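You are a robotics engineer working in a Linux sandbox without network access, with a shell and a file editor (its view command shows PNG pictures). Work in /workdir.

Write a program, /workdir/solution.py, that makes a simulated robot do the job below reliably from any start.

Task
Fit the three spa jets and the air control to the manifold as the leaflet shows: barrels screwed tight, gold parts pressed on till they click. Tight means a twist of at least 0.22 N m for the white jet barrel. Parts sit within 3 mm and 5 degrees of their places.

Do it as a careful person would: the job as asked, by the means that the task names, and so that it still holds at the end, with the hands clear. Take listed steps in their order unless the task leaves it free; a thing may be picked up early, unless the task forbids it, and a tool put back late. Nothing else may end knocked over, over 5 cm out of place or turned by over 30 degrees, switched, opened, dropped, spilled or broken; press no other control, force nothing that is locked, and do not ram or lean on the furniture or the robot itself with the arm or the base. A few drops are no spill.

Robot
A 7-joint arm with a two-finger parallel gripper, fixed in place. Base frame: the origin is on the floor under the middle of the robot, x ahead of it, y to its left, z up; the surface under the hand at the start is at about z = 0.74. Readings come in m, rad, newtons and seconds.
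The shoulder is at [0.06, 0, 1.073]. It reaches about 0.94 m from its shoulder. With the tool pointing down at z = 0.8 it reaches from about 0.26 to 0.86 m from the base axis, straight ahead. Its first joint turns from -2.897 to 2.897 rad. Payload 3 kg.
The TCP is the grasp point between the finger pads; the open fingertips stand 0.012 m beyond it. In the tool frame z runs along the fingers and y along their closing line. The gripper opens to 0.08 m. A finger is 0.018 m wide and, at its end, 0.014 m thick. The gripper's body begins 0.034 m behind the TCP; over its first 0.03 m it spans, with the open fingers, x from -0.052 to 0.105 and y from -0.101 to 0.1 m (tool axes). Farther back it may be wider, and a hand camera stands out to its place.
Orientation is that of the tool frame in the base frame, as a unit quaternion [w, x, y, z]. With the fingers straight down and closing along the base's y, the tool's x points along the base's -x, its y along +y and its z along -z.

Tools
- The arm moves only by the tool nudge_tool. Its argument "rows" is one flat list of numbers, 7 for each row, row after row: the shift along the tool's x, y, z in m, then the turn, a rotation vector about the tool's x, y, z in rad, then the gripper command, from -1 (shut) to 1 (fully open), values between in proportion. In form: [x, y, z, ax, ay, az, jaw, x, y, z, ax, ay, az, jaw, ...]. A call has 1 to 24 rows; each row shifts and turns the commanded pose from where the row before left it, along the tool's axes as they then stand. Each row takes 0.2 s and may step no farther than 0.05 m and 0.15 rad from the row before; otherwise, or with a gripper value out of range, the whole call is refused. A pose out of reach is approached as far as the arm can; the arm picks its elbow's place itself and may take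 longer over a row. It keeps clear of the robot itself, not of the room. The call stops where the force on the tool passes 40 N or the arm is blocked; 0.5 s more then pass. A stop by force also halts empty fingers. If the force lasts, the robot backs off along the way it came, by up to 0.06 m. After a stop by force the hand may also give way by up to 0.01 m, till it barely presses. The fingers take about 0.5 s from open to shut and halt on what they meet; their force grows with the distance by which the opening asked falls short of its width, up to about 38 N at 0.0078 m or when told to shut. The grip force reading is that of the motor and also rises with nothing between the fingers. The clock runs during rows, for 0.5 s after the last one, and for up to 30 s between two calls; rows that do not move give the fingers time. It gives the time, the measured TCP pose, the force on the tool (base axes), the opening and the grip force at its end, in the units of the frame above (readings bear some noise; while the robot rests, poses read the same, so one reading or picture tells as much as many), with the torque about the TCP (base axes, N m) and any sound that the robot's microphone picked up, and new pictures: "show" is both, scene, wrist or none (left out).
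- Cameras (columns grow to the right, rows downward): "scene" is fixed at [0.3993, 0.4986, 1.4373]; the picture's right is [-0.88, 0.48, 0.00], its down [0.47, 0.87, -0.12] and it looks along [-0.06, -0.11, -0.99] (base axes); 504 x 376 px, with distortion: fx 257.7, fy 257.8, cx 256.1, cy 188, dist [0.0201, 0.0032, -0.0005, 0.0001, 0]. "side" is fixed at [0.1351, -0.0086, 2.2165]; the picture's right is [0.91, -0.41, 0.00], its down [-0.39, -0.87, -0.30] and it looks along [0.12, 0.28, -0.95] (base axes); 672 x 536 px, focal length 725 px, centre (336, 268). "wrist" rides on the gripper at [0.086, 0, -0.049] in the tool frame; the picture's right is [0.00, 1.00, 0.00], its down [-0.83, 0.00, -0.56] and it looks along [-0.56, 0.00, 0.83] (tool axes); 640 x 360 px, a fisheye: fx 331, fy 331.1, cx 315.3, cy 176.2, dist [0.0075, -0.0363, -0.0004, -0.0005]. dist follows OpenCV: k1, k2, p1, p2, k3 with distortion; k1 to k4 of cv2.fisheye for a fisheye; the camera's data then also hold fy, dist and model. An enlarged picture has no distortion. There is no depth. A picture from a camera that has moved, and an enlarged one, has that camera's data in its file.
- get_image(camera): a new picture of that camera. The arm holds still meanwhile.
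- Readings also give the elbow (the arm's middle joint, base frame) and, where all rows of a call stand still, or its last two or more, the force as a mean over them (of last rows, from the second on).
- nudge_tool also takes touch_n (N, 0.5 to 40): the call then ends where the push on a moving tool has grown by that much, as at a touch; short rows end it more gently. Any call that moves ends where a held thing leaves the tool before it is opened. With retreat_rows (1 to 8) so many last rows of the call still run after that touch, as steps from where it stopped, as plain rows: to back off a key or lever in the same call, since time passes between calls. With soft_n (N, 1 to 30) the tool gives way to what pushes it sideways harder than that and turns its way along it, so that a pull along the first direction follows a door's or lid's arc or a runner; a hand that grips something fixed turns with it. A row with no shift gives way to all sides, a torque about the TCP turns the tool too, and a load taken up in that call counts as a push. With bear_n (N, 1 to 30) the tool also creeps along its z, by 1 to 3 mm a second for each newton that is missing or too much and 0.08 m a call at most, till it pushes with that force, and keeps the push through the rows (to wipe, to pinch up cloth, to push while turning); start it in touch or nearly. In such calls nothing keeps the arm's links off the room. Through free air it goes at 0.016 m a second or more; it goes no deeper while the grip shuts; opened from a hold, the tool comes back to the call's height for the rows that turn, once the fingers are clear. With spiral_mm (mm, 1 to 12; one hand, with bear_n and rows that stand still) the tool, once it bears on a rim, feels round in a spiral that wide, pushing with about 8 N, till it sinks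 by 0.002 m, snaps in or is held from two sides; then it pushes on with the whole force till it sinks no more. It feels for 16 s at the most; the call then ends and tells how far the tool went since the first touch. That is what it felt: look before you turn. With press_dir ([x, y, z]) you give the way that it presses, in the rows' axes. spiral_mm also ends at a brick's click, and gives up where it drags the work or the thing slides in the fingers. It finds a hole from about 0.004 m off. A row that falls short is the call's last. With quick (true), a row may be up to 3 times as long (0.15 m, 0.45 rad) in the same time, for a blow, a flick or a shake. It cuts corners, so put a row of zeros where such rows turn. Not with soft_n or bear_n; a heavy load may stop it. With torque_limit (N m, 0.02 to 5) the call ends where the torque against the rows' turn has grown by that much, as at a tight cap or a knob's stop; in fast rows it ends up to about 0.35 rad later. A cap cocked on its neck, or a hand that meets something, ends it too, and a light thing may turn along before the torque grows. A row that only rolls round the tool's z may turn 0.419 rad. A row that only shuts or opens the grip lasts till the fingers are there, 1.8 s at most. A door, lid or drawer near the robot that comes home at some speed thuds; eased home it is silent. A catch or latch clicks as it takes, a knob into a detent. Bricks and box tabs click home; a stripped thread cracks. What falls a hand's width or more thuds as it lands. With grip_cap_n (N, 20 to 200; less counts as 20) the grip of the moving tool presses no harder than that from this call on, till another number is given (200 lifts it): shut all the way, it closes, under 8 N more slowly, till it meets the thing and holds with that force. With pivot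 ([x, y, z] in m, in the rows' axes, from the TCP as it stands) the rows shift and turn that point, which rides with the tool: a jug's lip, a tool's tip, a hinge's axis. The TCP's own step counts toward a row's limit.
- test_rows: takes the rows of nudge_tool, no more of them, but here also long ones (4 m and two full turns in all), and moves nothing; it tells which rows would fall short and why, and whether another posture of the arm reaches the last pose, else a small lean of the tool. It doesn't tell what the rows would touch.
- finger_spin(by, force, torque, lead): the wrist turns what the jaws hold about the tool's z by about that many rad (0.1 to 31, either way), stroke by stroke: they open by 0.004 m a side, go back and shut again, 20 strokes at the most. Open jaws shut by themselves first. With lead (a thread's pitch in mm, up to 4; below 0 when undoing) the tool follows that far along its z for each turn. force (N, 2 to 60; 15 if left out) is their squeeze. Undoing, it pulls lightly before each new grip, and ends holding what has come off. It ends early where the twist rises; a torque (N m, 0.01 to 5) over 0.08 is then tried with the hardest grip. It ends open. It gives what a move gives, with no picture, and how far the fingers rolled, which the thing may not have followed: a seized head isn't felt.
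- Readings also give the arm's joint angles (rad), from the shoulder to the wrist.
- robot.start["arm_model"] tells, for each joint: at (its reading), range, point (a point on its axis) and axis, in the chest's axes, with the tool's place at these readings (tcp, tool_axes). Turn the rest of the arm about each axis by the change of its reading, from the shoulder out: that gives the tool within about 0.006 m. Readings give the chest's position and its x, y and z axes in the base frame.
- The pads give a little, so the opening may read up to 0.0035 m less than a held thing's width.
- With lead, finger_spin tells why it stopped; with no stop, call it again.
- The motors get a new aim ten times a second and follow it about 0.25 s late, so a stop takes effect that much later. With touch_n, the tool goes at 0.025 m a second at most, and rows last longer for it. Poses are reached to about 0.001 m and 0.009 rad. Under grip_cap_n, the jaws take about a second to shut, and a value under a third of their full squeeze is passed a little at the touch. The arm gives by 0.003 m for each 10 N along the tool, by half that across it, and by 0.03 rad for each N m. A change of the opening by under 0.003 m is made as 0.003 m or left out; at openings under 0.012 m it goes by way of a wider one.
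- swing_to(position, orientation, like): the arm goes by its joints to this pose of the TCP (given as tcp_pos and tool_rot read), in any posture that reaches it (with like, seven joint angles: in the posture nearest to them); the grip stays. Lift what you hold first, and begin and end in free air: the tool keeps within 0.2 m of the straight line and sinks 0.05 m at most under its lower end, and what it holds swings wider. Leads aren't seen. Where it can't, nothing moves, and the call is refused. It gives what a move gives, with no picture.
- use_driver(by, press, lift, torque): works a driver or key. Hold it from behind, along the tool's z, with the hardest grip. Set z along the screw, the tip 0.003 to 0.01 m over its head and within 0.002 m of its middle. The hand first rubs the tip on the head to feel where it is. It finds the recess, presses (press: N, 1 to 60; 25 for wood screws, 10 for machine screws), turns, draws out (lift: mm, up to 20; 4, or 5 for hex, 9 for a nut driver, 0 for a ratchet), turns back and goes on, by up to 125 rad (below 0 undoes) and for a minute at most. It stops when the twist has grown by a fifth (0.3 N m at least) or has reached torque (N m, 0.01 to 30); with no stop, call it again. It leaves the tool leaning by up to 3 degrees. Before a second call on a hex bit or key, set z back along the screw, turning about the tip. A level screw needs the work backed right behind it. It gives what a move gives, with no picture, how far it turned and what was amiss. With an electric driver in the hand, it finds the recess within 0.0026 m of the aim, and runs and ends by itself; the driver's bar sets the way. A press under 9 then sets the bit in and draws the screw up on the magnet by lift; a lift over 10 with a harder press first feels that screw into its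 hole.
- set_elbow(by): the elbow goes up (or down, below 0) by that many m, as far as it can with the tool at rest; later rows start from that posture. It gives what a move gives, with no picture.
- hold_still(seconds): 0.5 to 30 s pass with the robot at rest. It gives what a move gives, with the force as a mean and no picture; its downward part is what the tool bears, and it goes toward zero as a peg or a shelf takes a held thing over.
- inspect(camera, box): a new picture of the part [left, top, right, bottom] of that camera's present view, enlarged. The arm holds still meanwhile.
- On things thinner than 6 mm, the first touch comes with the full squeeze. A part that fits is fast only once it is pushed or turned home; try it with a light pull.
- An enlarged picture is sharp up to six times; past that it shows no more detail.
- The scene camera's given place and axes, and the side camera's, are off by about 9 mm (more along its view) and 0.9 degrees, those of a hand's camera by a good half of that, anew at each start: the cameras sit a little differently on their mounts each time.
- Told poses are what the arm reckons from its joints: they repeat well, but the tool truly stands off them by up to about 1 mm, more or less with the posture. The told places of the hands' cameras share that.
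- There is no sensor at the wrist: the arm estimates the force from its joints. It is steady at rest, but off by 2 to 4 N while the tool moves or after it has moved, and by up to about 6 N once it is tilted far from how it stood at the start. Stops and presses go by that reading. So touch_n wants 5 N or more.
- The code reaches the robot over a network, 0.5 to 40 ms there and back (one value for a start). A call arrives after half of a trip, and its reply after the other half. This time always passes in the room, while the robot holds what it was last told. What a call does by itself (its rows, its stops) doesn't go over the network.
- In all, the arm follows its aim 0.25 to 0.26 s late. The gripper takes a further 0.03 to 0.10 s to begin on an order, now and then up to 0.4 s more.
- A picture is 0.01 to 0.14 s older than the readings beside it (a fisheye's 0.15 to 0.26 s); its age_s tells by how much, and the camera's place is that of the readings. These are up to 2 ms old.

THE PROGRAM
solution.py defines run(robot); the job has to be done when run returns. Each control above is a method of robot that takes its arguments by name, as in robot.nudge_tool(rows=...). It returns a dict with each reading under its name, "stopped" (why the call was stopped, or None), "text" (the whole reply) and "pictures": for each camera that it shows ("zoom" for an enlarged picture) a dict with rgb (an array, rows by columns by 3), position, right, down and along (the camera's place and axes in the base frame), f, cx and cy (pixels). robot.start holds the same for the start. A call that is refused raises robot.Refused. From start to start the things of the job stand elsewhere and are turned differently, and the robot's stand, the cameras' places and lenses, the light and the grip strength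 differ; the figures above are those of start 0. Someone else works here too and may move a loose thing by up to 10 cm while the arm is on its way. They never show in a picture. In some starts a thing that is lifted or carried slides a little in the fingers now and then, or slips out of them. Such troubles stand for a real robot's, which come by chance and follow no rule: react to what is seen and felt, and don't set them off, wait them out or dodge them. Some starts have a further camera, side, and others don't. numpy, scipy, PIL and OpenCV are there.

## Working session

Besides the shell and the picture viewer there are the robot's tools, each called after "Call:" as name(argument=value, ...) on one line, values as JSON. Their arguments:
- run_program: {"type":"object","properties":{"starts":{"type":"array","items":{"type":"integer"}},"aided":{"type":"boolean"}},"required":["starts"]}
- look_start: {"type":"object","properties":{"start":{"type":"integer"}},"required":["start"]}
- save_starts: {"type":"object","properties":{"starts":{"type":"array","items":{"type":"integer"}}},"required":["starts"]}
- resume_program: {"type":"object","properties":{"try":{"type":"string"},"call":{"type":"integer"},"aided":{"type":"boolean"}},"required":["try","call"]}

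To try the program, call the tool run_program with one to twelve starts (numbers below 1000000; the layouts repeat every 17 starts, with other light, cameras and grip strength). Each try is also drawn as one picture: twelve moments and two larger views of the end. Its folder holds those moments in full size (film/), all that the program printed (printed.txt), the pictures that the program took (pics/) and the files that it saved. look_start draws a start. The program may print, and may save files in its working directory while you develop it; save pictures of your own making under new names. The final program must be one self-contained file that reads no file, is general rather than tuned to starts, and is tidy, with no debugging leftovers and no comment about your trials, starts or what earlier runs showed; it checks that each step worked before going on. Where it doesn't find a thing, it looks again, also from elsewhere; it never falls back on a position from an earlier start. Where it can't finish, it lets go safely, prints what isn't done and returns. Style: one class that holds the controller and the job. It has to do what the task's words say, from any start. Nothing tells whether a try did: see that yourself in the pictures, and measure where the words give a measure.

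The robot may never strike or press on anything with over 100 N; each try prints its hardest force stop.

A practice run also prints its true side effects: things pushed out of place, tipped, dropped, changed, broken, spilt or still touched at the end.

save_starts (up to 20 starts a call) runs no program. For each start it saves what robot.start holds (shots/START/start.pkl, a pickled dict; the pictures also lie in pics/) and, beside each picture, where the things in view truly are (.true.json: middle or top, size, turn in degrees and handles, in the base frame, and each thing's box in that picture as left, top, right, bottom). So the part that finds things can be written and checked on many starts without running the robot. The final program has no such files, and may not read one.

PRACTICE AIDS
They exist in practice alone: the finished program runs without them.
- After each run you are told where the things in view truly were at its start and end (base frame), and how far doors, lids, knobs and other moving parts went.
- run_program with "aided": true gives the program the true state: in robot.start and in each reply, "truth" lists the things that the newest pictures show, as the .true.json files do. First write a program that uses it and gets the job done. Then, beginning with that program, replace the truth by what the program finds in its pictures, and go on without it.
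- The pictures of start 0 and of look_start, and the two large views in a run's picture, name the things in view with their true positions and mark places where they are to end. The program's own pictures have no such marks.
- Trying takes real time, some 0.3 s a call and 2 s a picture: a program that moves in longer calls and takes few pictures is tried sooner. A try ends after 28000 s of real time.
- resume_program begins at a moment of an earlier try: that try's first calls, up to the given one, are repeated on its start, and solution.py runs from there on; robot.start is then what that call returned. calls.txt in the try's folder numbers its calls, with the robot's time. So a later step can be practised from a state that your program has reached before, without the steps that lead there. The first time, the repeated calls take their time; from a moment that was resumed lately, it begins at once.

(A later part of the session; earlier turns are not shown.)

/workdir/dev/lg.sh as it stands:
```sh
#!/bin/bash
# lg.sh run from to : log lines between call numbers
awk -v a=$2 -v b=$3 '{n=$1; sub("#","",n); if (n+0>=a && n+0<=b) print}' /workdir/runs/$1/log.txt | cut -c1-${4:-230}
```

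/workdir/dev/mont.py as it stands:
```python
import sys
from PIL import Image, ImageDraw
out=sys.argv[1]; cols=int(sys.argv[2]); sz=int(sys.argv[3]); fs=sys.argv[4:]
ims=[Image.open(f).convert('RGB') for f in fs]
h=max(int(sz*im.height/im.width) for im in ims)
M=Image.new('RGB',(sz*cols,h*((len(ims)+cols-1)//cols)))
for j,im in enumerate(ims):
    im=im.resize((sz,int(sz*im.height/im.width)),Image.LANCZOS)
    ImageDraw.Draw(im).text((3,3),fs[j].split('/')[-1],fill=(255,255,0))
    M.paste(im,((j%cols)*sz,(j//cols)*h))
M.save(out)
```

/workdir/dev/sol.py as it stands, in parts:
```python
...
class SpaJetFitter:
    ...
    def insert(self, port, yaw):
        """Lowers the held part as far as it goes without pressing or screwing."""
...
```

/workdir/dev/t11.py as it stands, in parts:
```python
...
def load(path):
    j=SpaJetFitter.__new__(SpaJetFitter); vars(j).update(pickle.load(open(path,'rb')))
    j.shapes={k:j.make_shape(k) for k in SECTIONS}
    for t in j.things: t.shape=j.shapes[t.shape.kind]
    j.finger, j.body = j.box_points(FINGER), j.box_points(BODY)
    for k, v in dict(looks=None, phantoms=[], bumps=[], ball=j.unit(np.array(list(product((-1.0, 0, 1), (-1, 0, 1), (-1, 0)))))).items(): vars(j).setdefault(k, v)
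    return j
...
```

```bash
cd /workdir; for d in runs/055_*; do echo == $d; grep -E "LIGHT|SETBACK|hand gasket|REJECT|END|left the|Trace" $d/log.txt | cut -c1-150; done; grep -h -A3 LIGHT runs/055_*/log.txt | grep "up gasket" | awk '{print $5}' | tr '\n' ' '
```

```text
== runs/055_start13
#32 t=68 LIGHT True 2 c 45.55 w 45.9 gf 0.3
#36 t=73 hand gasket s=0.98 d [ 0.2  0.2 -0.7] ax [0.  0.9] true-off [-0.4  1.2 -1.1] tilt 1
#42 t=81 REJECTED gasket False [191.3 439.1 751.9] true-off [-1.3  0.9 -9.9] tilt 0
#65 t=130 hand gasket s=0.71 d [ 0.7  0.9 -1.7] ax [ 0.4 -2.4] true-off [-0.1  1.1 -1. ] tilt 2
#67 t=135 hand gasket s=0.76 d [ 0.1 -0.1  3.1] ax [2.5 1.9] true-off [-0.5  0.8 -0.5] tilt 2
#72 t=140 SETBACK the gasket had shifted in the fingers
#81 t=154 hand gasket s=0.76 d [ 0.6  0.6 -1.1] ax [ 2.1 -1.7] true-off [-0.5  1.3 -1.3] tilt 2
   #82 nudge_tool {} ['stopped in row 11: the held thing left the tool'] F [-0.3, -1.5, 0.8] z 778.4
#83 t=158 SETBACK the gasket slipped out of the fingers
#97 t=180 hand gasket s=0.58 d [-0.   1.  -1.8] ax [ 0.9 -1.5] true-off [ 1.5  1.  -0.4] tilt 3
#97 t=180 hand gasket s=0.70 d [ 1.7  0.2 -2.8] ax [ 0.8 -1.8] true-off [-0.3  1.6 -1.5] tilt 3
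#99 t=186 hand gasket s=0.74 d [-0.6  0.2  0.5] ax [-0.2 -0.8] true-off [-0.4  0.5 -1.1] tilt 3
#104 t=192 SETBACK the gasket had shifted in the fingers
#116 t=209 hand gasket s=0.74 d [0.5 0.3 2.1] ax [-0.3  0.9] true-off [ 0.4  1.2 -0.8] tilt 1
#138 t=236 LIGHT True 3 c 45.65 w 45.9 gf 0.6
#142 t=241 hand gasket s=0.93 d [ 0.2  0.1 -0.5] ax [-0.   0.9] true-off [-0.1  1.1 -1. ] tilt 1
#158 t=265 hand gasket s=0.58 d [-0.6  1.  -1.7] ax [ 0.4 -1.7] true-off [ 1.7  0.7 -0.7] tilt 3
#158 t=265 hand gasket s=0.58 d [-0.6  1.  -1.7] ax [ 0.4 -1.7] true-off [ 1.7  0.7 -0.7] tilt 3
#160 t=270 hand gasket s=0.59 d [-0.7  1.  -1.5] ax [ 0.9 -2.3] true-off [0.4 2.  0. ] tilt 3
#160 t=270 hand gasket s=0.59 d [-0.7  1.  -1.5] ax [ 0.9 -2.3] true-off [0.4 2.  0. ] tilt 3
#164 t=277 SETBACK the gasket had shifted in the fingers
#176 t=294 hand gasket s=0.58 d [-1.2  1.  -1.4] ax [ 0.5 -1.5] true-off [ 1.2  0.2 -0.6] tilt 3
#176 t=294 hand gasket s=0.58 d [-1.2  1.  -1.4] ax [ 0.5 -1.5] true-off [ 1.2  0.2 -0.6] tilt 3
#178 t=300 hand gasket s=0.61 d [-0.6  0.7 -1.5] ax [ 0.6 -2.5] true-off [-0.1  1.1 -0.9] tilt 3
#178 t=300 hand gasket s=0.61 d [-0.6  0.7 -1.5] ax [ 0.6 -2.5] true-off [-0.1  1.1 -0.9] tilt 3
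#182 t=307 SETBACK the gasket had shifted in the fingers
#189 t=316 SETBACK the gasket is no longer where it was
#193 t=323 REJECTED gasket True [552.1 468.9 742.8] true-off [-32.1 -53.9  -0.8] tilt 0
#205 t=346 SETBACK the fingers missed the gasket
#218 t=366 SETBACK the fingers missed the gasket
#238 t=393 LIGHT True 6 c 44.80 w 44.6 gf 0.3
#242 t=397 hand gasket s=0.91 d [0.1 0.1 0.1] ax [ 0.1 -0. ] true-off [-0.5  0.8 -1.3] tilt 0
#258 t=423 hand gasket s=0.75 d [ 0.3  0.2 -1. ] ax [ 0.1 -1.7] true-off [-0.6  1.5 -1.4] tilt 2
#293 t=479 hand gasket s=0.75 d [ 0.4  0.3 -0.3] ax [ 0.4 -0.6] true-off [ 0.4  0.8 -0.9] tilt 0
#302 t=490 END
== runs/055_start16
#34 t=72 LIGHT True 3 c 45.65 w 46.0 gf 0.3
#38 t=78 hand gasket s=0.87 d [0.3 0.2 0. ] ax [ 0.3 -0.2] true-off [ 0.7 -0.2 -1.3] tilt 0
#52 t=103 hand gasket s=0.74 d [ 0.3  0.6 -0.9] ax [ 0.5 -1.5] true-off [-0.   0.4 -1.2] tilt 2
#67 t=123 LIGHT True 1 c 45.70 w 46.0 gf 1.0
#71 t=129 hand gasket s=0.89 d [-0.4  0.1  0.6] ax [0.4 1.1] true-off [-0.1  0.1 -1.2] tilt 1
#84 t=152 hand gasket s=0.72 d [-0.3  0.6  0.3] ax [ 0.3 -0.3] true-off [-0.   0.7 -1.3] tilt 0
#111 t=182 LIGHT True 7 c 44.50 w 44.9 gf 1.6
#115 t=189 hand gasket s=0.94 d [-0.   0.2  5.3] ax [ 0.  -0.2] true-off [-0.4 -0.5 -0.9] tilt 0
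#128 t=208 hand gasket s=0.70 d [-0.1  0.7  0.3] ax [ 0.3 -0.4] true-off [-0.6  0.6 -1.4] tilt 0
#137 t=218 END
== runs/055_start2
#35 t=70 LIGHT True 4 c 45.25 w 45.3 gf 1.1
#39 t=75 hand gasket s=0.92 d [ 0.1 -0.1  3.8] ax [0.2 0.3] true-off [-0.6  0.3 -1. ] tilt 0
#52 t=96 hand gasket s=0.66 d [-0.2  0.6 -0.8] ax [ 0.9 -1.7] true-off [ 0.9 -0.4 -0. ] tilt 2
#71 t=124 LIGHT True 3 c 45.65 w 46.0 gf 0.3
#75 t=129 hand gasket s=0.99 d [-0.1 -0.1 -0. ] ax [0.1 0.4] true-off [-0.7 -0.6 -0.7] tilt 0
#88 t=151 hand gasket s=0.64 d [-0.4  0.6 -0.8] ax [ 1.  -2.1] true-off [ 1.  -0.1 -0.2] tilt 2
#103 t=175 LIGHT True 1 c 45.70 w 46.0 gf 1.0
#107 t=180 hand gasket s=0.95 d [ 0.5 -0.1  1. ] ax [0.1 0.6] true-off [-0.6  0.4 -0.8] tilt 1
#120 t=200 hand gasket s=0.75 d [-0.2  0.7 -0.4] ax [ 0.4 -0.7] true-off [-0.4  0.2 -0.9] tilt 1
#129 t=210 END
== runs/055_start34
#41 t=76 LIGHT True 7 c 44.50 w 44.9 gf 2.9
   #42 nudge_tool {} ['stopped in row 4: the held thing left the tool'] F [-0.6, 0.0, -2.2] z 780.3
#47 t=83 hand gasket s=0.94 d [-0.8 -1.1  2.5] ax [ 0.9 -0.1] true-off [-1.7  1.9  0.1] tilt 0
#60 t=104 hand gasket s=0.57 d [ 0.2  1.1 -1.9] ax [-0.2 -1. ] true-off [-0.4  0.   1.9] tilt 4
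#60 t=104 hand gasket s=0.62 d [ 3.3 -0.7 -4.2] ax [-0.2 -1.2] true-off [-3.9  0.9 -0.4] tilt 4
#62 t=109 hand gasket s=0.75 d [-0.5  0.3  1.5] ax [-0.7  0.3] true-off [-4.   1.2  0.1] tilt 2
#67 t=115 SETBACK the gasket had shifted in the fingers
#76 t=129 hand gasket s=0.39 d [-0.3  1.1 -3.1] ax [ 0.8 -0.7] true-off [ 0.9 -0.   1.2] tilt 9
#76 t=129 hand gasket s=0.52 d [ 5.8  0.  -2.8] ax [-53.6   0.2] true-off [-4.1  3.6  1.5] tilt 9
#78 t=134 hand gasket s=0.39 d [ 1.6 -2.8 -1.9] ax [-1.5  0.2] true-off [-3.1 -1.1  1.7] tilt 8
#78 t=134 hand gasket s=0.50 d [ 5.9  0.1 -3. ] ax [-53.8   0.1] true-off [-4.1  4.   0.6] tilt 8
#82 t=142 SETBACK the gasket had shifted in the fingers
   #93 nudge_tool {} ['stopped in row 8: the held thing left the tool'] F [-0.3, 0.0, 0.0] z 839.2
#94 t=160 SETBACK the gasket slipped out of the fingers
#105 t=180 SETBACK the fingers met something on their way to the gasket
#112 t=198 SETBACK the gasket is no longer where it was
#119 t=212 SETBACK the gasket is no longer where it was
#137 t=236 LIGHT True 5 c 45.35 w 45.8 gf 2.7
#141 t=241 hand gasket s=0.96 d [-1.  -1.1  1.2] ax [ 0.8 -0.3] true-off [ 1.1  2.3 -0.4] tilt 0
#157 t=268 hand gasket s=0.58 d [-0.2  1.1 -1.9] ax [ 0.5 -1.6] true-off [-1.1  0.9  1.3] tilt 4
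#157 t=268 hand gasket s=0.62 d [ 2.9 -0.7 -4.2] ax [ 0.4 -1.7] true-off [-4.5  1.8 -1. ] tilt 4
#159 t=274 hand gasket s=0.56 d [-0.3  1.1 -1.8] ax [ 0.7 -1.5] true-off [-0.4  0.7  1.6] tilt 4
#159 t=274 hand gasket s=0.61 d [ 2.9 -0.7 -4.1] ax [-0.  -1.7] true-off [-3.9  1.7 -0.7] tilt 4
#163 t=282 SETBACK the gasket had shifted in the fingers
#175 t=300 hand gasket s=0.59 d [ 1.   0.4 -2. ] ax [ 0.3 -1.5] true-off [-1.2  0.9  1.3] tilt 3
#175 t=300 hand gasket s=0.68 d [ 3.4 -0.9 -3.6] ax [-0.1 -2. ] true-off [-3.8  1.6 -0.4] tilt 3
#177 t=306 hand gasket s=0.70 d [-0.7  0.4  0.8] ax [-0.  -1.2] true-off [-3.4  1.4  0.1] tilt 3
#182 t=312 SETBACK the gasket had shifted in the fingers
#194 t=335 hand gasket s=0.76 d [ 1.6 -0.2  1.1] ax [ 0.5 -1.6] true-off [-3.2  0.7  0. ] tilt 1
#222 t=367 LIGHT True 6 c 44.80 w 45.1 gf 1.6
#226 t=372 hand gasket s=0.95 d [ 0.1 -1.1  2.3] ax [ 0.8 -1.1] true-off [-2.2  1.8 -0.1] tilt 1
#242 t=396 hand gasket s=0.54 d [ 1.3 -0.7 -1.8] ax [-1.1 -1.7] true-off [-3.1  0.4  1.5] tilt 5
#242 t=396 hand gasket s=0.54 d [ 1.3 -0.7 -1.8] ax [-1.1 -1.7] true-off [-3.1  0.4  1.5] tilt 5
#244 t=403 hand gasket s=0.53 d [-0.2  1.1 -1.9] ax [ 1.2 -1.1] true-off [-1.2 -1.   1.3] tilt 4
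#244 t=403 hand gasket s=0.57 d [ 3.4 -0.9 -4.3] ax [ 0.8 -1.6] true-off [-0.3 -5.  -1.1] tilt 4
#248 t=410 SETBACK the gasket had shifted in the fingers
#260 t=429 hand gasket s=0.52 d [ 0.6  1.4 -1.4] ax [ 0.5 -1.2] true-off [-0.   0.3  1.1] tilt 4
#260 t=429 hand gasket s=0.60 d [ 3.9 -0.5 -3.6] ax [ 0.6 -1.8] true-off [-3.6  1.4 -1.2] tilt 4
#262 t=436 hand gasket s=0.56 d [ 0.6  1.4 -1.3] ax [ 0.8 -1.3] true-off [-0.7  0.6  1.8] tilt 4
#262 t=436 hand gasket s=0.61 d [ 4.1 -0.5 -3.5] ax [ 0.5 -2.2] true-off [ 0.3 -3.2 -0.5] tilt 4
#266 t=443 SETBACK the gasket had shifted in the fingers
#279 t=464 hand gasket s=0.54 d [ 0.4  1.2 -1.4] ax [ 0.2 -1.2] true-off [0.2 0.1 2.3] tilt 4
#279 t=464 hand gasket s=0.65 d [ 4.1 -0.8 -3.8] ax [-0.3 -2.3] true-off [-3.8  1.2 -0.1] tilt 4
#281 t=469 hand gasket s=0.70 d [-0.5  0.2  0.8] ax [-0.3 -1.4] true-off [-2.1 -2.9  0.7] tilt 4
#286 t=476 SETBACK the gasket had shifted in the fingers
#298 t=498 hand gasket s=0.53 d [ 1.8 -1.3 -1.7] ax [-0.2 -0.4] true-off [-2.5 -0.2  1.7] tilt 4
#298 t=498 hand gasket s=0.67 d [ 3.2 -1.1 -3.9] ax [ 1.9 -2.5] true-off [-3.3  1.  -0.5] tilt 4
#300 t=505 hand gasket s=0.72 d [-0.2  0.1  0.3] ax [-0.5 -0.9] true-off [-3.5  1.   0.1] tilt 4
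#305 t=512 SETBACK the gasket had shifted in the fingers
#314 t=530 SETBACK the fingers met something on their way to the gasket
#326 t=553 hand gasket s=0.63 d [ 0.5  0.5 -0.7] ax [ 1.6 -1.3] true-off [-1.3  0.2  2.5] tilt 1
#334 t=562 SETBACK the gasket doesn't sit right
   #356 nudge_tool {} ['stopped in row 4: the held thing left the tool'] F [-0.5, -2.5, -2.2] z 855.3
#357 t=620 SETBACK the gasket slipped out of the fingers
#396 t=720 SETBACK the fingers met something on their way to the gasket
#405 t=735 SETBACK the fingers met something on their way to the gasket
#418 t=767 hand gasket s=0.49 d [ 3.  -0.9  0.1] ax [-6.5 -1.2] true-off [-2.2  0.6  2.5] tilt 5
#418 t=767 hand gasket s=0.49 d [ 5.5 -1.9 -1.9] ax [-7.8 -0.4] true-off [-4.7  1.6  0.5] tilt 5
#420 t=773 hand gasket s=0.52 d [ 2.7 -0.6  0.4] ax [-6.6 -1.5] true-off [-2.2 -0.1  2.9] tilt 5
#420 t=773 hand gasket s=0.56 d [ 4.2 -0.8 -3.3] ax [-0.7 -1.9] true-off [-3.4  0.9 -0.9] tilt 5
#424 t=781 SETBACK the gasket had shifted in the fingers
#433 t=796 SETBACK the fingers met something on their way to the gasket
#442 t=811 SETBACK the fingers met something on their way to the gasket
#443 t=814 END
== runs/055_start38
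#41 t=73 LIGHT True 7 c 44.50 w 44.8 gf 2.6
#45 t=77 SETBACK the gasket stayed on its peg
#64 t=97 LIGHT True 7 c 44.50 w 44.5 gf 0.8
#68 t=102 hand gasket s=0.92 d [ 0.2 -0.1  1.3] ax [0.1 0.8] true-off [-0.9 -0.2 -0.7] tilt 1
#81 t=123 hand gasket s=0.78 d [ 0.1  0.5 -0.8] ax [ 0.2 -1.8] true-off [-1.4  0.5 -0.8] tilt 2
#89 t=130 SETBACK the gasket doesn't sit right
#105 t=158 LIGHT True 1 c 45.70 w 45.9 gf 1.2
#109 t=164 hand gasket s=0.95 d [ 0.1 -0.1 -0.1] ax [-0.  -0.2] true-off [-0.6  0.8 -0.8] tilt 0
#125 t=191 hand gasket s=0.77 d [ 0.6  0.5 -0.6] ax [ 0.7 -1.3] true-off [-1.4 -0.  -0.1] tilt 2
#157 t=226 LIGHT True 8 c 44.20 w 44.8 gf 3.2
   #158 nudge_tool {} ['stopped in row 3: the held thing left the tool'] F [0.9, -1.0, 0.5] z 778.0
#163 t=232 hand gasket s=0.95 d [-1.  -0.1  8.7] ax [1.  0.7] true-off [-0.8 -0.9 -0.2] tilt 1
#179 t=254 hand gasket s=0.64 d [ 0.5  0.9 -1.7] ax [ 0.7 -2.1] true-off [-0.4  0.3 -0. ] tilt 3
#188 t=265 END
== runs/055_start44
#33 t=64 LIGHT True 3 c 45.40 w 45.6 gf 1.8
#37 t=70 hand gasket s=0.94 d [-0.4  0.   1.5] ax [0.4 0. ] true-off [-0.2 -0.6 -0.2] tilt 0
#51 t=95 hand gasket s=0.74 d [0.3 0.5 0.4] ax [ 0.7 -0.8] true-off [ 0.6 -0.5 -1.2] tilt 1
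#66 t=115 LIGHT True 1 c 45.70 w 45.9 gf 0.4
#70 t=121 hand gasket s=0.54 d [ 0.6  1.5 -3. ] ax [ 0.  -1.2] true-off [ 2.4 -0.8 -1.1] tilt 5
#70 t=121 hand gasket s=0.59 d [-6.1  1.7  0. ] ax [ 0.4 -1.5] true-off [-2.2 -5.7  1.9] tilt 5
#80 t=136 SETBACK the gasket is no longer where it was
#84 t=142 REJECTED gasket True [ 775.2 -133.7  742.5] true-off [-18.2 -96.3  -0.5] tilt 0
#98 t=175 hand gasket s=0.76 d [ 0.5  0.1 -0.8] ax [ 1.2 -1.2] true-off [ 0.2  0.  -0.3] tilt 1
#116 t=197 LIGHT True 1 c 45.70 w 45.9 gf 0.6
#120 t=203 hand gasket s=0.98 d [-0.2  0.  -0.6] ax [0.1 0.9] true-off [ 1.1  0.3 -0.6] tilt 1
#136 t=225 hand gasket s=0.76 d [ 0.7  0.6 -1.2] ax [ 0.4 -2.1] true-off [ 0.7 -0.2 -0.7] tilt 3
#145 t=235 END
== runs/055_start7
#30 t=69 LIGHT True 1 c 45.70 w 45.9 gf 0.8
#34 t=74 hand gasket s=0.57 d [-1.4  2.2 -2.1] ax [-5.1 -0.4] true-off [ 1.5 -1.9 -2.5] tilt 5
#34 t=74 hand gasket s=0.62 d [-4.6  1.3  0.5] ax [ 0.  -1.6] true-off [-0.2 -4.7  0. ] tilt 5
#50 t=101 hand gasket s=0.78 d [-0.4  0.4  0.4] ax [ 0.4 -0.4] true-off [ 0.2  0.6 -1.4] tilt 0
#70 t=128 LIGHT True 2 c 45.80 w 45.9 gf 0.5
#74 t=133 hand gasket s=0.97 d [ 0.2 -0.1 -0.3] ax [0.  0.2] true-off [-0.5  0.4 -1.1] tilt 0
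#90 t=160 hand gasket s=0.74 d [ 0.1  0.6 -0.6] ax [ 0.9 -1.1] true-off [ 0.1  0.5 -1.6] tilt 1
#100 t=172 REJECTED gasket False [ 576.4 -144.4  760.3] true-off [117.6 -89.6  -0.3] tilt 0
#112 t=189 LIGHT True 2 c 45.80 w 45.9 gf 0.6
#116 t=194 hand gasket s=0.91 d [ 0.1 -0.  -0.4] ax [ 0.2 -1.1] true-off [ 0.  -0.5 -1.3] tilt 1
#132 t=218 hand gasket s=0.76 d [-0.1  0.6 -0.2] ax [ 0.4 -0.9] true-off [-0.3  0.4 -0.7] tilt 1
#141 t=229 END
== runs/055_start9
#34 t=69 LIGHT True 3 c 45.40 w 45.6 gf 2.3
#38 t=74 hand gasket s=0.19 d [-1.6  0.4 -8.7] ax [-14.    0.3] true-off [ 60.3 -57.  -38.9] tilt 13
#38 t=74 hand gasket s=0.21 d [ -0.4   7.6 -12.6] ax [-22.6   0.4] true-off [ 62.3 -49.9 -42.8] tilt 13
#43 t=83 REJECTED gasket False [145.6 685.2 751.2] true-off [ 58.4 -57.2  -4.2] tilt 13
#72 t=144 hand gasket s=0.74 d [-0.4  0.7 -0.1] ax [ 0.5 -0.5] true-off [-0.   0.7 -1.3] tilt 1
#106 t=180 LIGHT True 9 c 43.90 w 44.4 gf 2.4
#110 t=185 hand gasket s=0.93 d [-0.1  0.2  3.5] ax [ 0.3 -0.4] true-off [ 0.   0.5 -2. ] tilt 1
#126 t=209 hand gasket s=0.71 d [-0.3  0.6 -0.2] ax [-0.1  0.7] true-off [-0.2 -0.2 -1.7] tilt 1
#158 t=243 LIGHT True 8 c 44.20 w 44.4 gf 1.0
#162 t=248 hand gasket s=0.95 d [-0.4  0.1  2.1] ax [ 0.4 -1. ] true-off [-0.5  0.3 -1.2] tilt 1
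#178 t=270 hand gasket s=0.74 d [ 0.6  0.2 -0.4] ax [ 0.3 -0.6] true-off [-0.2  0.4 -1.9] tilt 1
#187 t=280 END
s=0.25 s=0.23 s=0.26 s=0.24 s=0.28 s=0.28 s=0.17 s=0.28 s=0.28 s=0.30 s=0.33 s=0.39 s=0.85 s=0.26 s=0.22 s=0.17 s=0.34 s=0.24 s=0.31 s=0.30 s=0.27 s=0.34 s=0.25 s=0.19 s=0.18 
```

```bash
cd /workdir; R=runs/055_start34; ls $R/*.jpg | xargs -n1 basename | head -40 | tr '\n' ' '; dev/lg.sh 055_start34 47 100 190 | head -50; python3 dev/mont.py /tmp/m.png 4 390 $R/d047_hand_gasket.jpg $R/d060_hand_gasket.jpg $R/d076_hand_gasket.jpg $R/d157_hand_gasket.jpg runs/055_start13/d158_hand_gasket.jpg runs/055_start16/d084_hand_gasket.jpg runs/055_start44/d070_hand_gasket.jpg runs/055_start7/d034_hand_gasket.jpg
```

```text
d026_up_gasket.jpg d045_up_gasket.jpg d047_hand_gasket.jpg d055_up_gasket.jpg d060_hand_gasket.jpg d062_hand_gasket.jpg d071_up_gasket.jpg d076_hand_gasket.jpg d078_hand_gasket.jpg d087_loose1_gasket.jpg d087_loose_gasket.jpg d089_up_gasket.jpg d101_loose1_gasket.jpg d101_loose_gasket.jpg d103_up_gasket.jpg d110_loose1_gasket.jpg d110_loose_gasket.jpg d112_up_gasket.jpg d117_loose1_gasket.jpg d117_loose_gasket.jpg d119_up_gasket.jpg d124_loose1_gasket.jpg d124_loose_gasket.jpg d126_up_gasket.jpg d139_up_gasket.jpg d141_hand_gasket.jpg d147_up_barrel.jpg d150_loose1_gasket.jpg d150_loose_gasket.jpg d152_up_gasket.jpg d157_hand_gasket.jpg d159_hand_gasket.jpg d168_loose1_gasket.jpg d168_loose_gasket.jpg d170_up_gasket.jpg d175_hand_gasket.jpg d177_hand_gasket.jpg d187_loose1_gasket.jpg d187_loose_gasket.jpg d189_up_gasket.jpg #47 t=83 hand gasket s=0.94 d [-0.8 -1.1  2.5] ax [ 0.9 -0.1] true-off [-1.7  1.9  0.1] tilt 0
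   #49 nudge_tool {'touch_n': 8} ['stopped in row 3: TOUCH'] F [-0.6, -0.4, 0.6] z 753.5
#51 t=88 set down [125.  529.  749.3] tilt 1 pitch -0.00
#53 t=91 things - [('gasket?', [125, 529, 749])] + [('gasket', [127, 530, 741])]
#55 t=94 up gasket s=0.60 d [-0.9  0.3  0. ] ax [-0. -0.] true-off [-2.6  0.3  1.3] tilt 0
#55 t=94 take gasket [126.6 530.1 740.3] s=0.92 wall yaw 2.35 pitch 0.00 room 55
#58 t=98 held [ 0.3 17.8 12.8] w=8.5
#60 t=104 hand gasket s=0.57 d [ 0.2  1.1 -1.9] ax [-0.2 -1. ] true-off [-0.4  0.   1.9] tilt 4
#60 t=104 hand gasket s=0.62 d [ 3.3 -0.7 -4.2] ax [-0.2 -1.2] true-off [-3.9  0.9 -0.4] tilt 4
#62 t=109 hand gasket s=0.75 d [-0.5  0.3  1.5] ax [-0.7  0.3] true-off [-4.   1.2  0.1] tilt 2
#67 t=115 set down [664.1 260.  745.7] tilt 1 pitch -0.01
#67 t=115 SETBACK the gasket had shifted in the fingers
#67 t=115 ===== gasket 1
#69 t=118 things - [('gasket?', [664, 260, 746])] + [('gasket', [664, 260, 741])]
#71 t=121 up gasket s=0.54 d [-1.3  0.7  0. ] ax [-0.  0.] true-off [-2.7  1.5  1.3] tilt 0
#71 t=121 take gasket [664.  259.8 740.7] s=0.88 wall yaw 2.36 pitch 0.00 room 21
#74 t=125 held [-0.5 17.8 12.9] w=8.3
#76 t=129 hand gasket s=0.39 d [-0.3  1.1 -3.1] ax [ 0.8 -0.7] true-off [ 0.9 -0.   1.2] tilt 9
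#76 t=129 hand gasket s=0.52 d [ 5.8  0.  -2.8] ax [-53.6   0.2] true-off [-4.1  3.6  1.5] tilt 9
#78 t=134 hand gasket s=0.39 d [ 1.6 -2.8 -1.9] ax [-1.5  0.2] true-off [-3.1 -1.1  1.7] tilt 8
#78 t=134 hand gasket s=0.50 d [ 5.9  0.1 -3. ] ax [-53.8   0.1] true-off [-4.1  4.   0.6] tilt 8
#82 t=142 set down [664.5 259.5 742.8] tilt 0 pitch 0.00
#82 t=142 SETBACK the gasket had shifted in the fingers
#82 t=142 ===== gasket 1
#84 t=145 things - [('gasket?', [665, 259, 743])] + [('gasket', [667, 257, 741])]
#87 t=148 loose gasket s=0.99 d [-0.4  0.1  1.7] ax [179.1 140.9] true-off [-3.   1.9 -0.4] tilt 0
#89 t=153 up gasket s=0.91 d [0.2 0.1 0. ] ax [ 0. -0.] true-off [-3.3  1.8 -0.4] tilt 0
#89 t=153 take gasket [667.6 257.  740.9] s=0.99 wall yaw 2.36 pitch 0.00 room 21
#92 t=157 held [-0.5 17.8 12.5] w=8.4
   #93 nudge_tool {} ['stopped in row 8: the held thing left the tool'] F [-0.3, 0.0, 0.0] z 839.2
#94 t=160 SETBACK the gasket slipped out of the fingers
#94 t=160 ===== gasket 1
#96 t=162 things - [] + [('gasket', [603, 275, 741])]xargs: basename: terminated by signal 13
```

View /tmp/m.png

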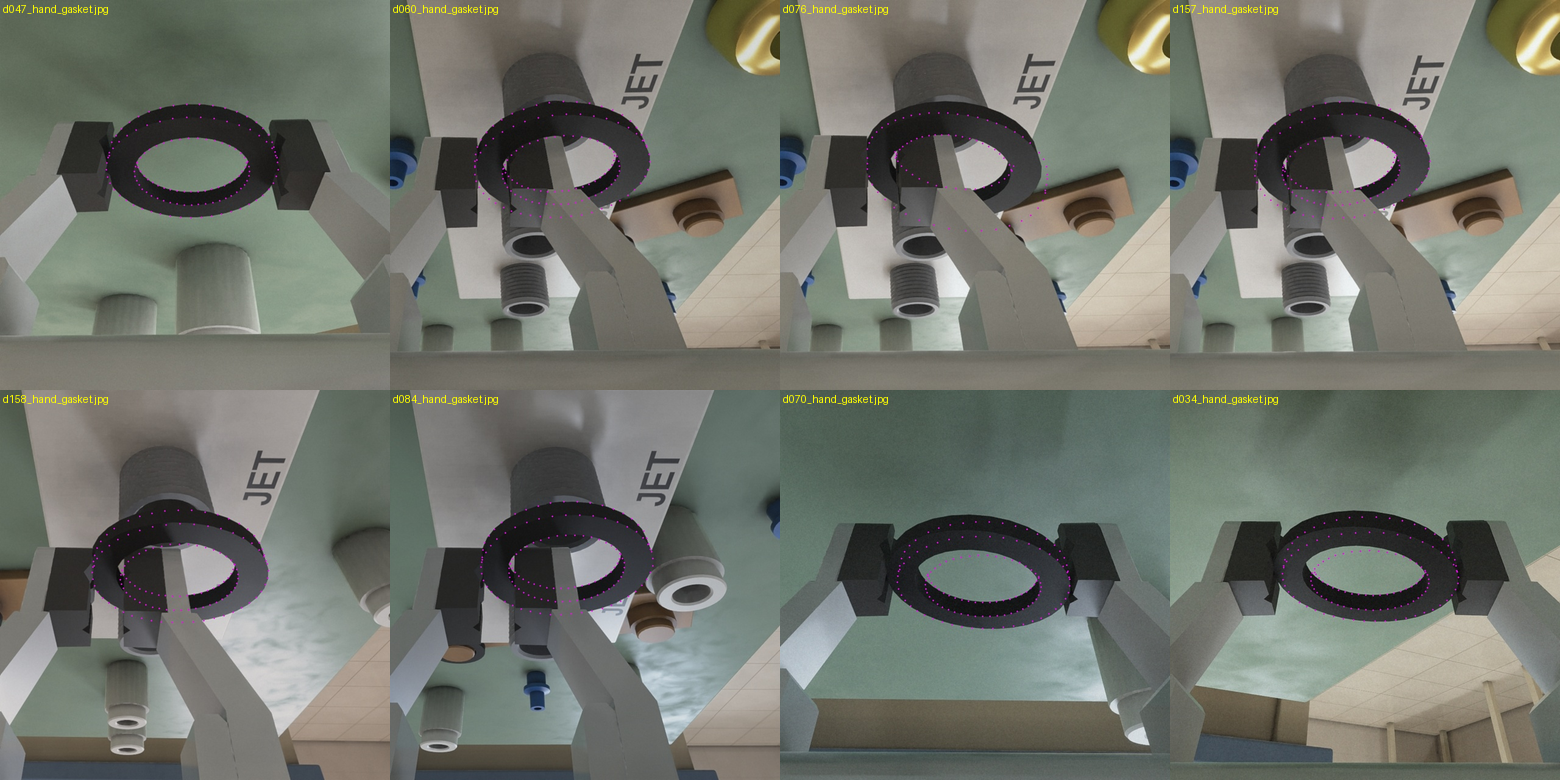

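```bash
cd /workdir; for d in runs/055_*; do echo == $d; grep -E "survey" $d/log.txt | cut -c1-150;  grep -E " held " $d/log.txt | awk '{print $NF}' | tr '\n' ' '; echo; python3 - $d <<'EOF'
import sys,glob,pickle,numpy as np
sys.path.insert(0,'/workdir/dev')
np.set_printoptions(precision=1,suppress=True)
import types
st=pickle.load(open(sorted(glob.glob(sys.argv[1]+'/state*.pkl'))[0],'rb'))
print('mount',st['mount'][:3]*1e3,np.degrees(st['mount'][3:]).round(2),'table',round(st['table']*1e3,1), (st['ports'][:,:2]*1e3).round(1).tolist())
EOF
done; grep -h "up gasket\|loose gasket" runs/055_start34/log.txt | cut -c1-110 | head -30; head -20 runs/055_start34/log.txt | cut -c1-200; head -16 runs/055_start34/joints.txt
```

```text
== runs/055_start13
#22 t=39 survey ports [[578.3, 262.3, 802.0], [404.7, 435.9, 802.0]] n 17 [] leaflet True
w=45.9 w=8.3 w=8.3 778.4 w=8.6 w=8.3 w=45.9 w=8.3 w=8.3 w=44.6 w=8.3 w=20.5 w=8.3 
mount [  3.6 -45.9 -83.5] [ 0.3 -0.1 -0.6] table 740.0 [[578.3, 262.3], [520.4, 320.2], [462.4, 378.1], [404.7, 435.9]]
== runs/055_start16
#22 t=38 survey ports [[437.2, 333.4, 802.1], [263.3, 507.5, 802.1]] n 17 [('nozzle', 0.54)] leaflet True
w=46.0 w=8.5 w=45.8 w=8.5 w=44.4 w=8.5 
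mount [  3.1 -47.3 -89.1] [ 0.2  0.2 -0.2] table 740.1 [[437.2, 333.4], [379.0, 391.5], [321.3, 449.5], [263.3, 507.5]]
== runs/055_start2
#22 t=40 survey ports [[507.7, 263.0, 801.9], [333.7, 437.3, 801.9]] n 17 [] leaflet True
w=45.3 w=8.5 w=46.0 w=8.5 w=46.0 w=8.5 
mount [ -4.7 -43.6 -93. ] [-0.  -0.1  0.5] table 739.9 [[507.7, 263.0], [449.9, 320.9], [391.6, 379.1], [333.7, 437.3]]
== runs/055_start34
#22 t=40 survey ports [[510.8, 262.0, 800.7], [336.8, 436.7, 800.7]] n 18 [('barrel', 0.24)] leaflet True
780.3 w=44.4 w=8.5 w=8.3 w=8.4 839.2 w=45.6 w=8.4 w=8.4 w=8.4 w=44.7 w=8.4 w=8.5 w=8.5 w=8.7 w=9.0 w=6.9 855.3 w=7.3 w=8.7 
mount [ -2.  -40.8 -83.9] [-0.7 -0.2  0.9] table 738.7 [[510.8, 262.0], [453.0, 320.3], [395.1, 378.5], [336.8, 436.7]]
== runs/055_start38
#22 t=38 survey ports [[438.2, 333.2, 801.6], [264.4, 507.2, 801.6]] n 17 [('nozzle', 0.48), ('cap', 0.53)] leaflet True
w=44.5 w=8.3 w=45.9 w=8.3 778.0 w=44.2 w=8.3 
mount [  2.9 -42.8 -86.7] [ 0.4 -0.1 -0.2] table 739.6 [[438.2, 333.2], [380.1, 391.3], [322.4, 449.5], [264.4, 507.2]]
== runs/055_start44
#22 t=36 survey ports [[298.4, -401.6, 802.0], [472.2, -227.5, 802.0]] n 17 [] leaflet True
w=45.4 w=8.5 w=45.9 w=8.6 w=45.9 w=8.8 
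mount [ -1.8 -44.  -87.8] [-0.3 -0.5  0.2] table 740.0 [[298.4, -401.6], [356.3, -343.2], [414.3, -285.4], [472.2, -227.5]]
== runs/055_start7
#22 t=36 survey ports [[298.4, -401.8, 802.3], [472.5, -228.0, 802.3]] n 17 [] leaflet True
w=45.9 w=8.6 w=45.9 w=8.6 w=45.9 w=8.6 
mount [ -2.1 -47.4 -87.3] [-0.5 -0.2  0.1] table 740.3 [[298.4, -401.8], [356.4, -344.1], [414.4, -285.9], [472.5, -228.0]]
== runs/055_start9
#22 t=39 survey ports [[472.6, 298.0, 802.6], [298.8, 472.2, 802.6]] n 17 [('spout', 0.52)] leaflet True
w=45.1 w=8.5 w=8.5 w=43.9 w=8.3 w=44.4 w=8.2 
mount [  3.2 -37.8 -84.3] [ 0.3  0.6 -0.1] table 740.6 [[472.6, 298.0], [414.5, 356.4], [356.4, 414.1], [298.8, 472.2]]
#26 t=60 up gasket s=0.53 d [-0.1  0.7  0. ] ax [ 0. -0.] true-off [-1.7  1.3  1.3] tilt 0
#45 t=79 up gasket s=0.30 d [-0.8 -7.2 -0. ] ax [-0. -0.] true-off [-0.   9.5 21.8] tilt 0
#55 t=94 up gasket s=0.60 d [-0.9  0.3  0. ] ax [-0. -0.] true-off [-2.6  0.3  1.3] tilt 0
#71 t=121 up gasket s=0.54 d [-1.3  0.7  0. ] ax [-0.  0.] true-off [-2.7  1.5  1.3] tilt 0
#87 t=148 loose gasket s=0.99 d [-0.4  0.1  1.7] ax [179.1 140.9] true-off [-3.   1.9 -0.4] tilt 0
#89 t=153 up gasket s=0.91 d [0.2 0.1 0. ] ax [ 0. -0.] true-off [-3.3  1.8 -0.4] tilt 0
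#101 t=171 loose gasket s=1.00 d [-0.   0.2  1.7] ax [178.9  51. ] true-off [ 0.3  2.1 -0.4] tilt 0
#103 t=177 up gasket s=0.57 d [ 0.7 -0.9  0. ] ax [-0. -0.] true-off [-0.3  3.1 -0.4] tilt 0
#110 t=190 loose gasket s=0.95 d [ 0.3 -0.1  1.3] ax [179.8 -64.9] true-off [-4.4  0.9 -0. ] tilt 0
#112 t=198 up gasket s=0.44 d [-6.2 -1.7  0. ] ax [0. 0.] true-off [ 1.8  2.6 -0. ] tilt 0
#117 t=204 loose gasket s=1.00 d [-0.   0.2  1.3] ax [178.9  50.1] true-off [ 0.4  2.2 -0.1] tilt 0
#119 t=212 up gasket s=0.78 d [ 5.8  1.2 -0. ] ax [-0.  0.] true-off [-5.4  1.  -0.1] tilt 0
#124 t=220 loose gasket s=0.88 d [-0.3  0.3  1.3] ax [   0.7 -130.8] true-off [ 0.5  1.1 -0.1] tilt 0
#126 t=225 up gasket s=0.79 d [-1.5 -1.4 -0. ] ax [0. 0.] true-off [ 2.   2.4 -0.1] tilt 0
#139 t=238 up gasket s=0.33 d [-0.7 -3.9 -0. ] ax [0. 0.] true-off [ 2.3  6.  23.6] tilt 0
#150 t=254 loose gasket s=0.98 d [-0.4  0.1  0.9] ax [178.7 128.2] true-off [-3.  -0.4  0.4] tilt 0
#152 t=258 up gasket s=0.83 d [ 0.3 -0.8  0. ] ax [ 0. -0.] true-off [-3.3  0.4  0.4] tilt 0
#168 t=288 loose gasket s=0.99 d [-0.4  0.1  1.2] ax [179.2 155.5] true-off [-3.7  2.   0.1] tilt 0
#170 t=292 up gasket s=0.83 d [-0.   0.2  0. ] ax [ 0. -0.] true-off [-3.6  1.8  0.1] tilt 0
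#187 t=321 loose gasket s=0.99 d [0.1 0.2 1.9] ax [178.5  -2.5] true-off [ 1.5  1.1 -0.6] tilt 0
#189 t=325 up gasket s=0.72 d [-0.9  0.2  0. ] ax [-0. -0.] true-off [ 2.3  0.9 -0.6] tilt 0
#207 t=350 loose gasket s=0.88 d [-0.4  0.2  1.4] ax [  0.5 -81. ] true-off [-2.1  1.6 -0.1] tilt 0
#209 t=354 up gasket s=0.81 d [ 0.1 -0.7  0. ] ax [ 0. -0.] true-off [-2.1  2.3 -0.1] tilt 0
#224 t=369 up gasket s=0.39 d [ 3.9 -3.7 -0. ] ax [-0.  0.] true-off [-6.1  6.2 22.6] tilt 1
#235 t=383 loose gasket s=0.99 d [-0.3  0.1  1.1] ax [178.9 134.1] true-off [-3.5  0.2  0.2] tilt 0
#237 t=387 up gasket s=0.85 d [-0.3 -0.5  0. ] ax [ 0. -0.] true-off [-3.2  0.8  0.2] tilt 0
#253 t=417 loose gasket s=1.00 d [-0.3 -0.1  0.9] ax [ 179.2 -157.8] true-off [-3.3 -1.5  0.3] tilt 0
#255 t=422 up gasket s=0.87 d [-0.2  0.3  0. ] ax [0. 0.] true-off [-3.1 -1.8  0.3] tilt 0
#271 t=450 loose gasket s=1.00 d [-0.6 -0.1  1. ] ax [ 179.2 -157.5] true-off [-3.2 -2.2  0.3] tilt 0
#273 t=455 up gasket s=0.90 d [0.1 0.2 0. ] ax [0. 0.] true-off [-3.4 -2.4  0.3] tilt 0
#22 t=40 survey ports [[510.8, 262.0, 800.7], [336.8, 436.7, 800.7]] n 18 [('barrel', 0.24)] leaflet True
#22 t=40 ===== gasket 1
#26 t=60 up gasket s=0.53 d [-0.1  0.7  0. ] ax [ 0. -0.] true-off [-1.7  1.3  1.3] tilt 0
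#26 t=60 take gasket [208.8 345.7 758.2] s=0.79 square yaw 1.66 pitch 0.00 room 3
#41 t=76 LIGHT True 7 c 44.50 w 44.9 gf 2.9
   #42 nudge_tool {} ['stopped in row 4: the held thing left the tool'] F [-0.6, 0.0, -2.2] z 780.3
#45 t=79 up gasket s=0.30 d [-0.8 -7.2 -0. ] ax [-0. -0.] true-off [-0.   9.5 21.8] tilt 0
#45 t=79 held [0.4 0.  3.7] w=44.4
#47 t=83 hand gasket s=0.94 d [-0.8 -1.1  2.5] ax [ 0.9 -0.1] true-off [-1.7  1.9  0.1] tilt 0
   #49 nudge_tool {'touch_n': 8} ['stopped in row 3: TOUCH'] F [-0.6, -0.4, 0.6] z 753.5
#51 t=88 set down [125.  529.  749.3] tilt 1 pitch -0.00
#53 t=91 things - [('gasket?', [125, 529, 749])] + [('gasket', [127, 530, 741])]
#55 t=94 up gasket s=0.60 d [-0.9  0.3  0. ] ax [-0. -0.] true-off [-2.6  0.3  1.3] tilt 0
#55 t=94 take gasket [126.6 530.1 740.3] s=0.92 wall yaw 2.35 pitch 0.00 room 55
#58 t=98 held [ 0.3 17.8 12.8] w=8.5
#60 t=104 hand gasket s=0.57 d [ 0.2  1.1 -1.9] ax [-0.2 -1. ] true-off [-0.4  0.   1.9] tilt 4
#60 t=104 hand gasket s=0.62 d [ 3.3 -0.7 -4.2] ax [-0.2 -1.2] true-off [-3.9  0.9 -0.4] tilt 4
#62 t=109 hand gasket s=0.75 d [-0.5  0.3  1.5] ax [-0.7  0.3] true-off [-4.   1.2  0.1] tilt 2
#67 t=115 set down [664.1 260.  745.7] tilt 1 pitch -0.01
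#67 t=115 SETBACK the gasket had shifted in the fingers
1 nudge_tool [0.456, 0.08, 1.088] [0.18, -0.46, 0.02, 2.49, 0.01, 1.1, 0.19] [-0.004, -0.01, 1.393]
2 nudge_tool [0.331, 0.419, 1.095] [0.73, -0.1, 0.37, 2.11, -0.32, 1.26, -1.12] [0.073, 0.052, 1.395]
4 nudge_tool [0.106, 0.637, 1.095] [1.14, 0.5, 0.59, 1.37, -0.5, 1.64, -0.66] [0.106, 0.212, 1.318]
6 nudge_tool [0.61, 0.182, 1.095] [0.36, 0.0, 0.04, 2.06, -0.4, 0.96, -1.8] [0.136, 0.032, 1.389]
8 nudge_tool [0.5, 0.282, 0.909] [0.42, 0.17, 0.15, 2.32, -0.04, 0.65, -1.8] [0.178, 0.066, 1.37]
10 nudge_tool [0.44, 0.337, 0.909] [0.5, 0.14, 0.22, 2.37, -0.05, 0.64, -1.64] [0.159, 0.075, 1.375]
12 nudge_tool [0.378, 0.391, 0.909] [0.59, 0.13, 0.29, 2.38, -0.06, 0.63, -1.48] [0.146, 0.087, 1.376]
14 nudge_tool [0.317, 0.446, 0.909] [0.77, 0.16, 0.28, 2.34, -0.07, 0.64, -1.31] [0.137, 0.106, 1.372]
16 nudge_tool [0.46, 0.317, 0.91] [0.36, 0.21, 0.2, 2.25, 0.51, 0.88, -2.22] [0.19, 0.066, 1.365]
18 nudge_tool [0.437, 0.347, 0.908] [0.8, 0.14, -0.05, 2.36, -0.02, 0.63, 1.23] [0.152, 0.088, 1.374]
19 nudge_tool [0.436, 0.348, 0.909] [0.8, 0.15, -0.05, 2.35, 0.02, 0.64, 1.32] [0.152, 0.089, 1.373]
21 nudge_tool [0.508, 0.286, 0.919] [0.53, 0.32, -0.11, 2.05, 0.55, 1.15, 0.69] [0.217, 0.082, 1.348]
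23 nudge_tool [0.205, 0.386, 0.908] [0.95, -0.1, 0.27, 2.68, 0.05, 0.56, -0.48] [0.069, 0.05, 1.396]
25 nudge_tool [0.209, 0.346, 0.791] [0.94, 0.22, 0.17, 2.77, -0.22, 0.17, -0.34] [0.135, 0.127, 1.364]
27 nudge_tool [0.208, 0.346, 0.762] [1.02, 0.33, 0.07, 2.74, -0.29, 0.08, -0.28] [0.149, 0.157, 1.345]
28 nudge_tool [0.208, 0.346, 0.762] [1.02, 0.33, 0.07, 2.74, -0.29, 0.08, -0.28] [0.149, 0.157, 1.345]
```

```bash
cd /workdir; grep -B4 "met something" runs/055_start34/log.txt | cut -c1-150; grep -B8 -E "slipped|sit right" runs/055_start34/log.txt | cut -c1-150; grep -h "take gasket.*wall" -A2 runs/055_*/log.txt | grep -c TOUCH; grep -h survey runs/0[34]*/log.txt | awk '{print $7}' | tr -d '],' | sort | uniq -c | tr '\n' ' '
```

```text
#96 t=162 things - [] + [('gasket', [603, 275, 741])]
#101 t=171 loose gasket s=1.00 d [-0.   0.2  1.7] ax [178.9  51. ] true-off [ 0.3  2.1 -0.4] tilt 0
#103 t=177 up gasket s=0.57 d [ 0.7 -0.9  0. ] ax [-0. -0.] true-off [-0.3  3.1 -0.4] tilt 0
#103 t=177 take gasket [599.  273.7 741.6] s=1.00 square yaw 0.78 pitch 0.25 room 12
#105 t=180 SETBACK the fingers met something on their way to the gasket
--
#307 t=518 things - [('gasket?', [214, 619, 747])] + [('gasket', [210, 619, 741])]
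#310 t=521 loose gasket s=0.99 d [0.  0.2 1.6] ax [178.5  17.8] true-off [ 1.4 -0.4 -0.4] tilt 0
#312 t=526 up gasket s=0.70 d [-1.2 -0.5  0. ] ax [-0. -0.] true-off [ 2.6  0.1 -0.4] tilt 0
#312 t=526 take gasket [208.  618.8 741. ] s=0.99 wall yaw 0.09 pitch 0.00 room 32
#314 t=530 SETBACK the fingers met something on their way to the gasket
--
#389 t=709 things - [('gasket?', [394, 620, 742])] + [('gasket', [392, 614, 741])]
#392 t=712 loose gasket s=0.99 d [-0.2  0.2  2. ] ax [178.7  59.2] true-off [ 0.   1.9 -0.7] tilt 0
#394 t=716 up gasket s=0.64 d [-0.4 -0.5  0. ] ax [-0. -0.] true-off [ 0.5  2.3 -0.8] tilt 0
#394 t=716 take gasket [391.3 613.1 741.6] s=0.99 wall yaw 0.96 pitch 0.00 room 16
#396 t=720 SETBACK the fingers met something on their way to the gasket
#396 t=720 ===== gasket 2
#401 t=726 loose gasket s=0.98 d [0.  0.1 1.9] ax [178.5  34.7] true-off [ 1.2  1.2 -0.6] tilt 0
#403 t=731 up gasket s=0.62 d [-0.5 -0.6  0. ] ax [-0. -0.] true-off [ 1.7  1.7 -0.6] tilt 0
#403 t=731 take gasket [389.8 613.8 741.6] s=0.98 wall yaw 0.44 pitch 0.00 room 34
#405 t=735 SETBACK the fingers met something on their way to the gasket
--
#426 t=784 things - [('gasket?', [154, 560, 743])] + [('gasket', [157, 558, 741])]
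#429 t=787 loose gasket s=0.99 d [-0.4  0.   1.4] ax [178.9 133.7] true-off [-2.9 -0.2 -0.2] tilt 0
#431 t=792 up gasket s=0.84 d [ 0.3 -0.2  0. ] ax [ 0. -0.] true-off [-3.3 -0.1 -0.2] tilt 0
#431 t=792 take gasket [157.7 557.8 740.8] s=0.99 wall yaw 2.35 pitch 0.00 room 50
#433 t=796 SETBACK the fingers met something on their way to the gasket
#433 t=796 ===== gasket 2
#438 t=802 loose gasket s=0.99 d [-0.2  0.1  1.4] ax [178.5 109.7] true-off [-2.3  0.7 -0.2] tilt 0
#440 t=807 up gasket s=0.62 d [-0.2 -0.3  0. ] ax [ 0. -0.] true-off [-2.1  1.  -0.2] tilt 0
#440 t=807 take gasket [156.5 556.3 741.2] s=0.99 wall yaw 1.83 pitch 0.00 room 32
#442 t=811 SETBACK the fingers met something on their way to the gasket
#82 t=142 SETBACK the gasket had shifted in the fingers
#82 t=142 ===== gasket 1
#84 t=145 things - [('gasket?', [665, 259, 743])] + [('gasket', [667, 257, 741])]
#87 t=148 loose gasket s=0.99 d [-0.4  0.1  1.7] ax [179.1 140.9] true-off [-3.   1.9 -0.4] tilt 0
#89 t=153 up gasket s=0.91 d [0.2 0.1 0. ] ax [ 0. -0.] true-off [-3.3  1.8 -0.4] tilt 0
#89 t=153 take gasket [667.6 257.  740.9] s=0.99 wall yaw 2.36 pitch 0.00 room 21
#92 t=157 held [-0.5 17.8 12.5] w=8.4
   #93 nudge_tool {} ['stopped in row 8: the held thing left the tool'] F [-0.3, 0.0, 0.0] z 839.2
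#94 t=160 SETBACK the gasket slipped out of the fingers
--
#319 t=539 loose gasket s=0.99 d [-0.3  0.1  1.1] ax [178.8 130.8] true-off [-3.1  0.1  0.1] tilt 0
#321 t=544 up gasket s=0.75 d [-0.1 -0.3  0. ] ax [ 0. -0.] true-off [-3.   0.4  0.1] tilt 0
#321 t=544 take gasket [214.6 618.3 740.7] s=0.99 wall yaw 2.36 pitch 0.00 room 48
#324 t=548 held [ 0.3 17.8 12.3] w=9.0
#326 t=553 hand gasket s=0.63 d [ 0.5  0.5 -0.7] ax [ 1.6 -1.3] true-off [-1.3  0.2  2.5] tilt 1
   #329 nudge_tool {'touch_n': 6} ['stopped in row 4: TOUCH'] F [-0.2, -0.3, 0.3] z 835.4
#329 t=557 inserted true-off [-0.1  0.5 25.3] tilt 2 [ 0.6 -0.1 23.1] F [-0.2, -0.3, 0.3]
#334 t=562 port gasket s=0.43 d [-0.7 -0.2  5.9] ax [0.7 0.5] true-off [-0.4  0.7  9.3] tilt 36
#334 t=562 SETBACK the gasket doesn't sit right
--
#344 t=580 loose gasket s=0.32 d [ 6.7 -4.6  9.1] ax [176.3 -35.3] true-off [ -2.8   4.1 -13. ] tilt 35
#344 t=580 loose gasket s=0.89 d [ 7.3 -1.2 -3.5] ax [34.7 -4.7] true-off [-3.4  0.7 -0.3] tilt 35
#349 t=599 loose gasket s=0.39 d [-3.4  6.8 10.4] ax [  0.5 134.5] true-off [ -0.   -6.1 -10.7] tilt 35
#349 t=599 loose gasket s=0.89 d [-0.9  3.5  0. ] ax [34.4 -2.7] true-off [-2.4 -2.9 -0.4] tilt 35
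#351 t=612 up gasket s=0.88 d [-0.7  0.3  0. ] ax [32.4 -1.6] true-off [-1.7 -3.1 -0.4] tilt 35
#351 t=612 take gasket [399.7 381.3 816.9] s=0.89 wall yaw 4.10 pitch 0.00 room 3
#355 t=618 held [-4.3 17.8 18.3] w=6.9
   #356 nudge_tool {} ['stopped in row 4: the held thing left the tool'] F [-0.5, -2.5, -2.2] z 855.3
#357 t=620 SETBACK the gasket slipped out of the fingers
0
      1 801.0       1 801.3       3 801.4       1 801.6       1 801.7       2 801.8       6 801.9       2 802.0       4 802.1       3 802.2       3 802.3       3 802.4       1 802.5       3 802.6       1 802.7       2 802.9       1 803.0       1 803.2 
```

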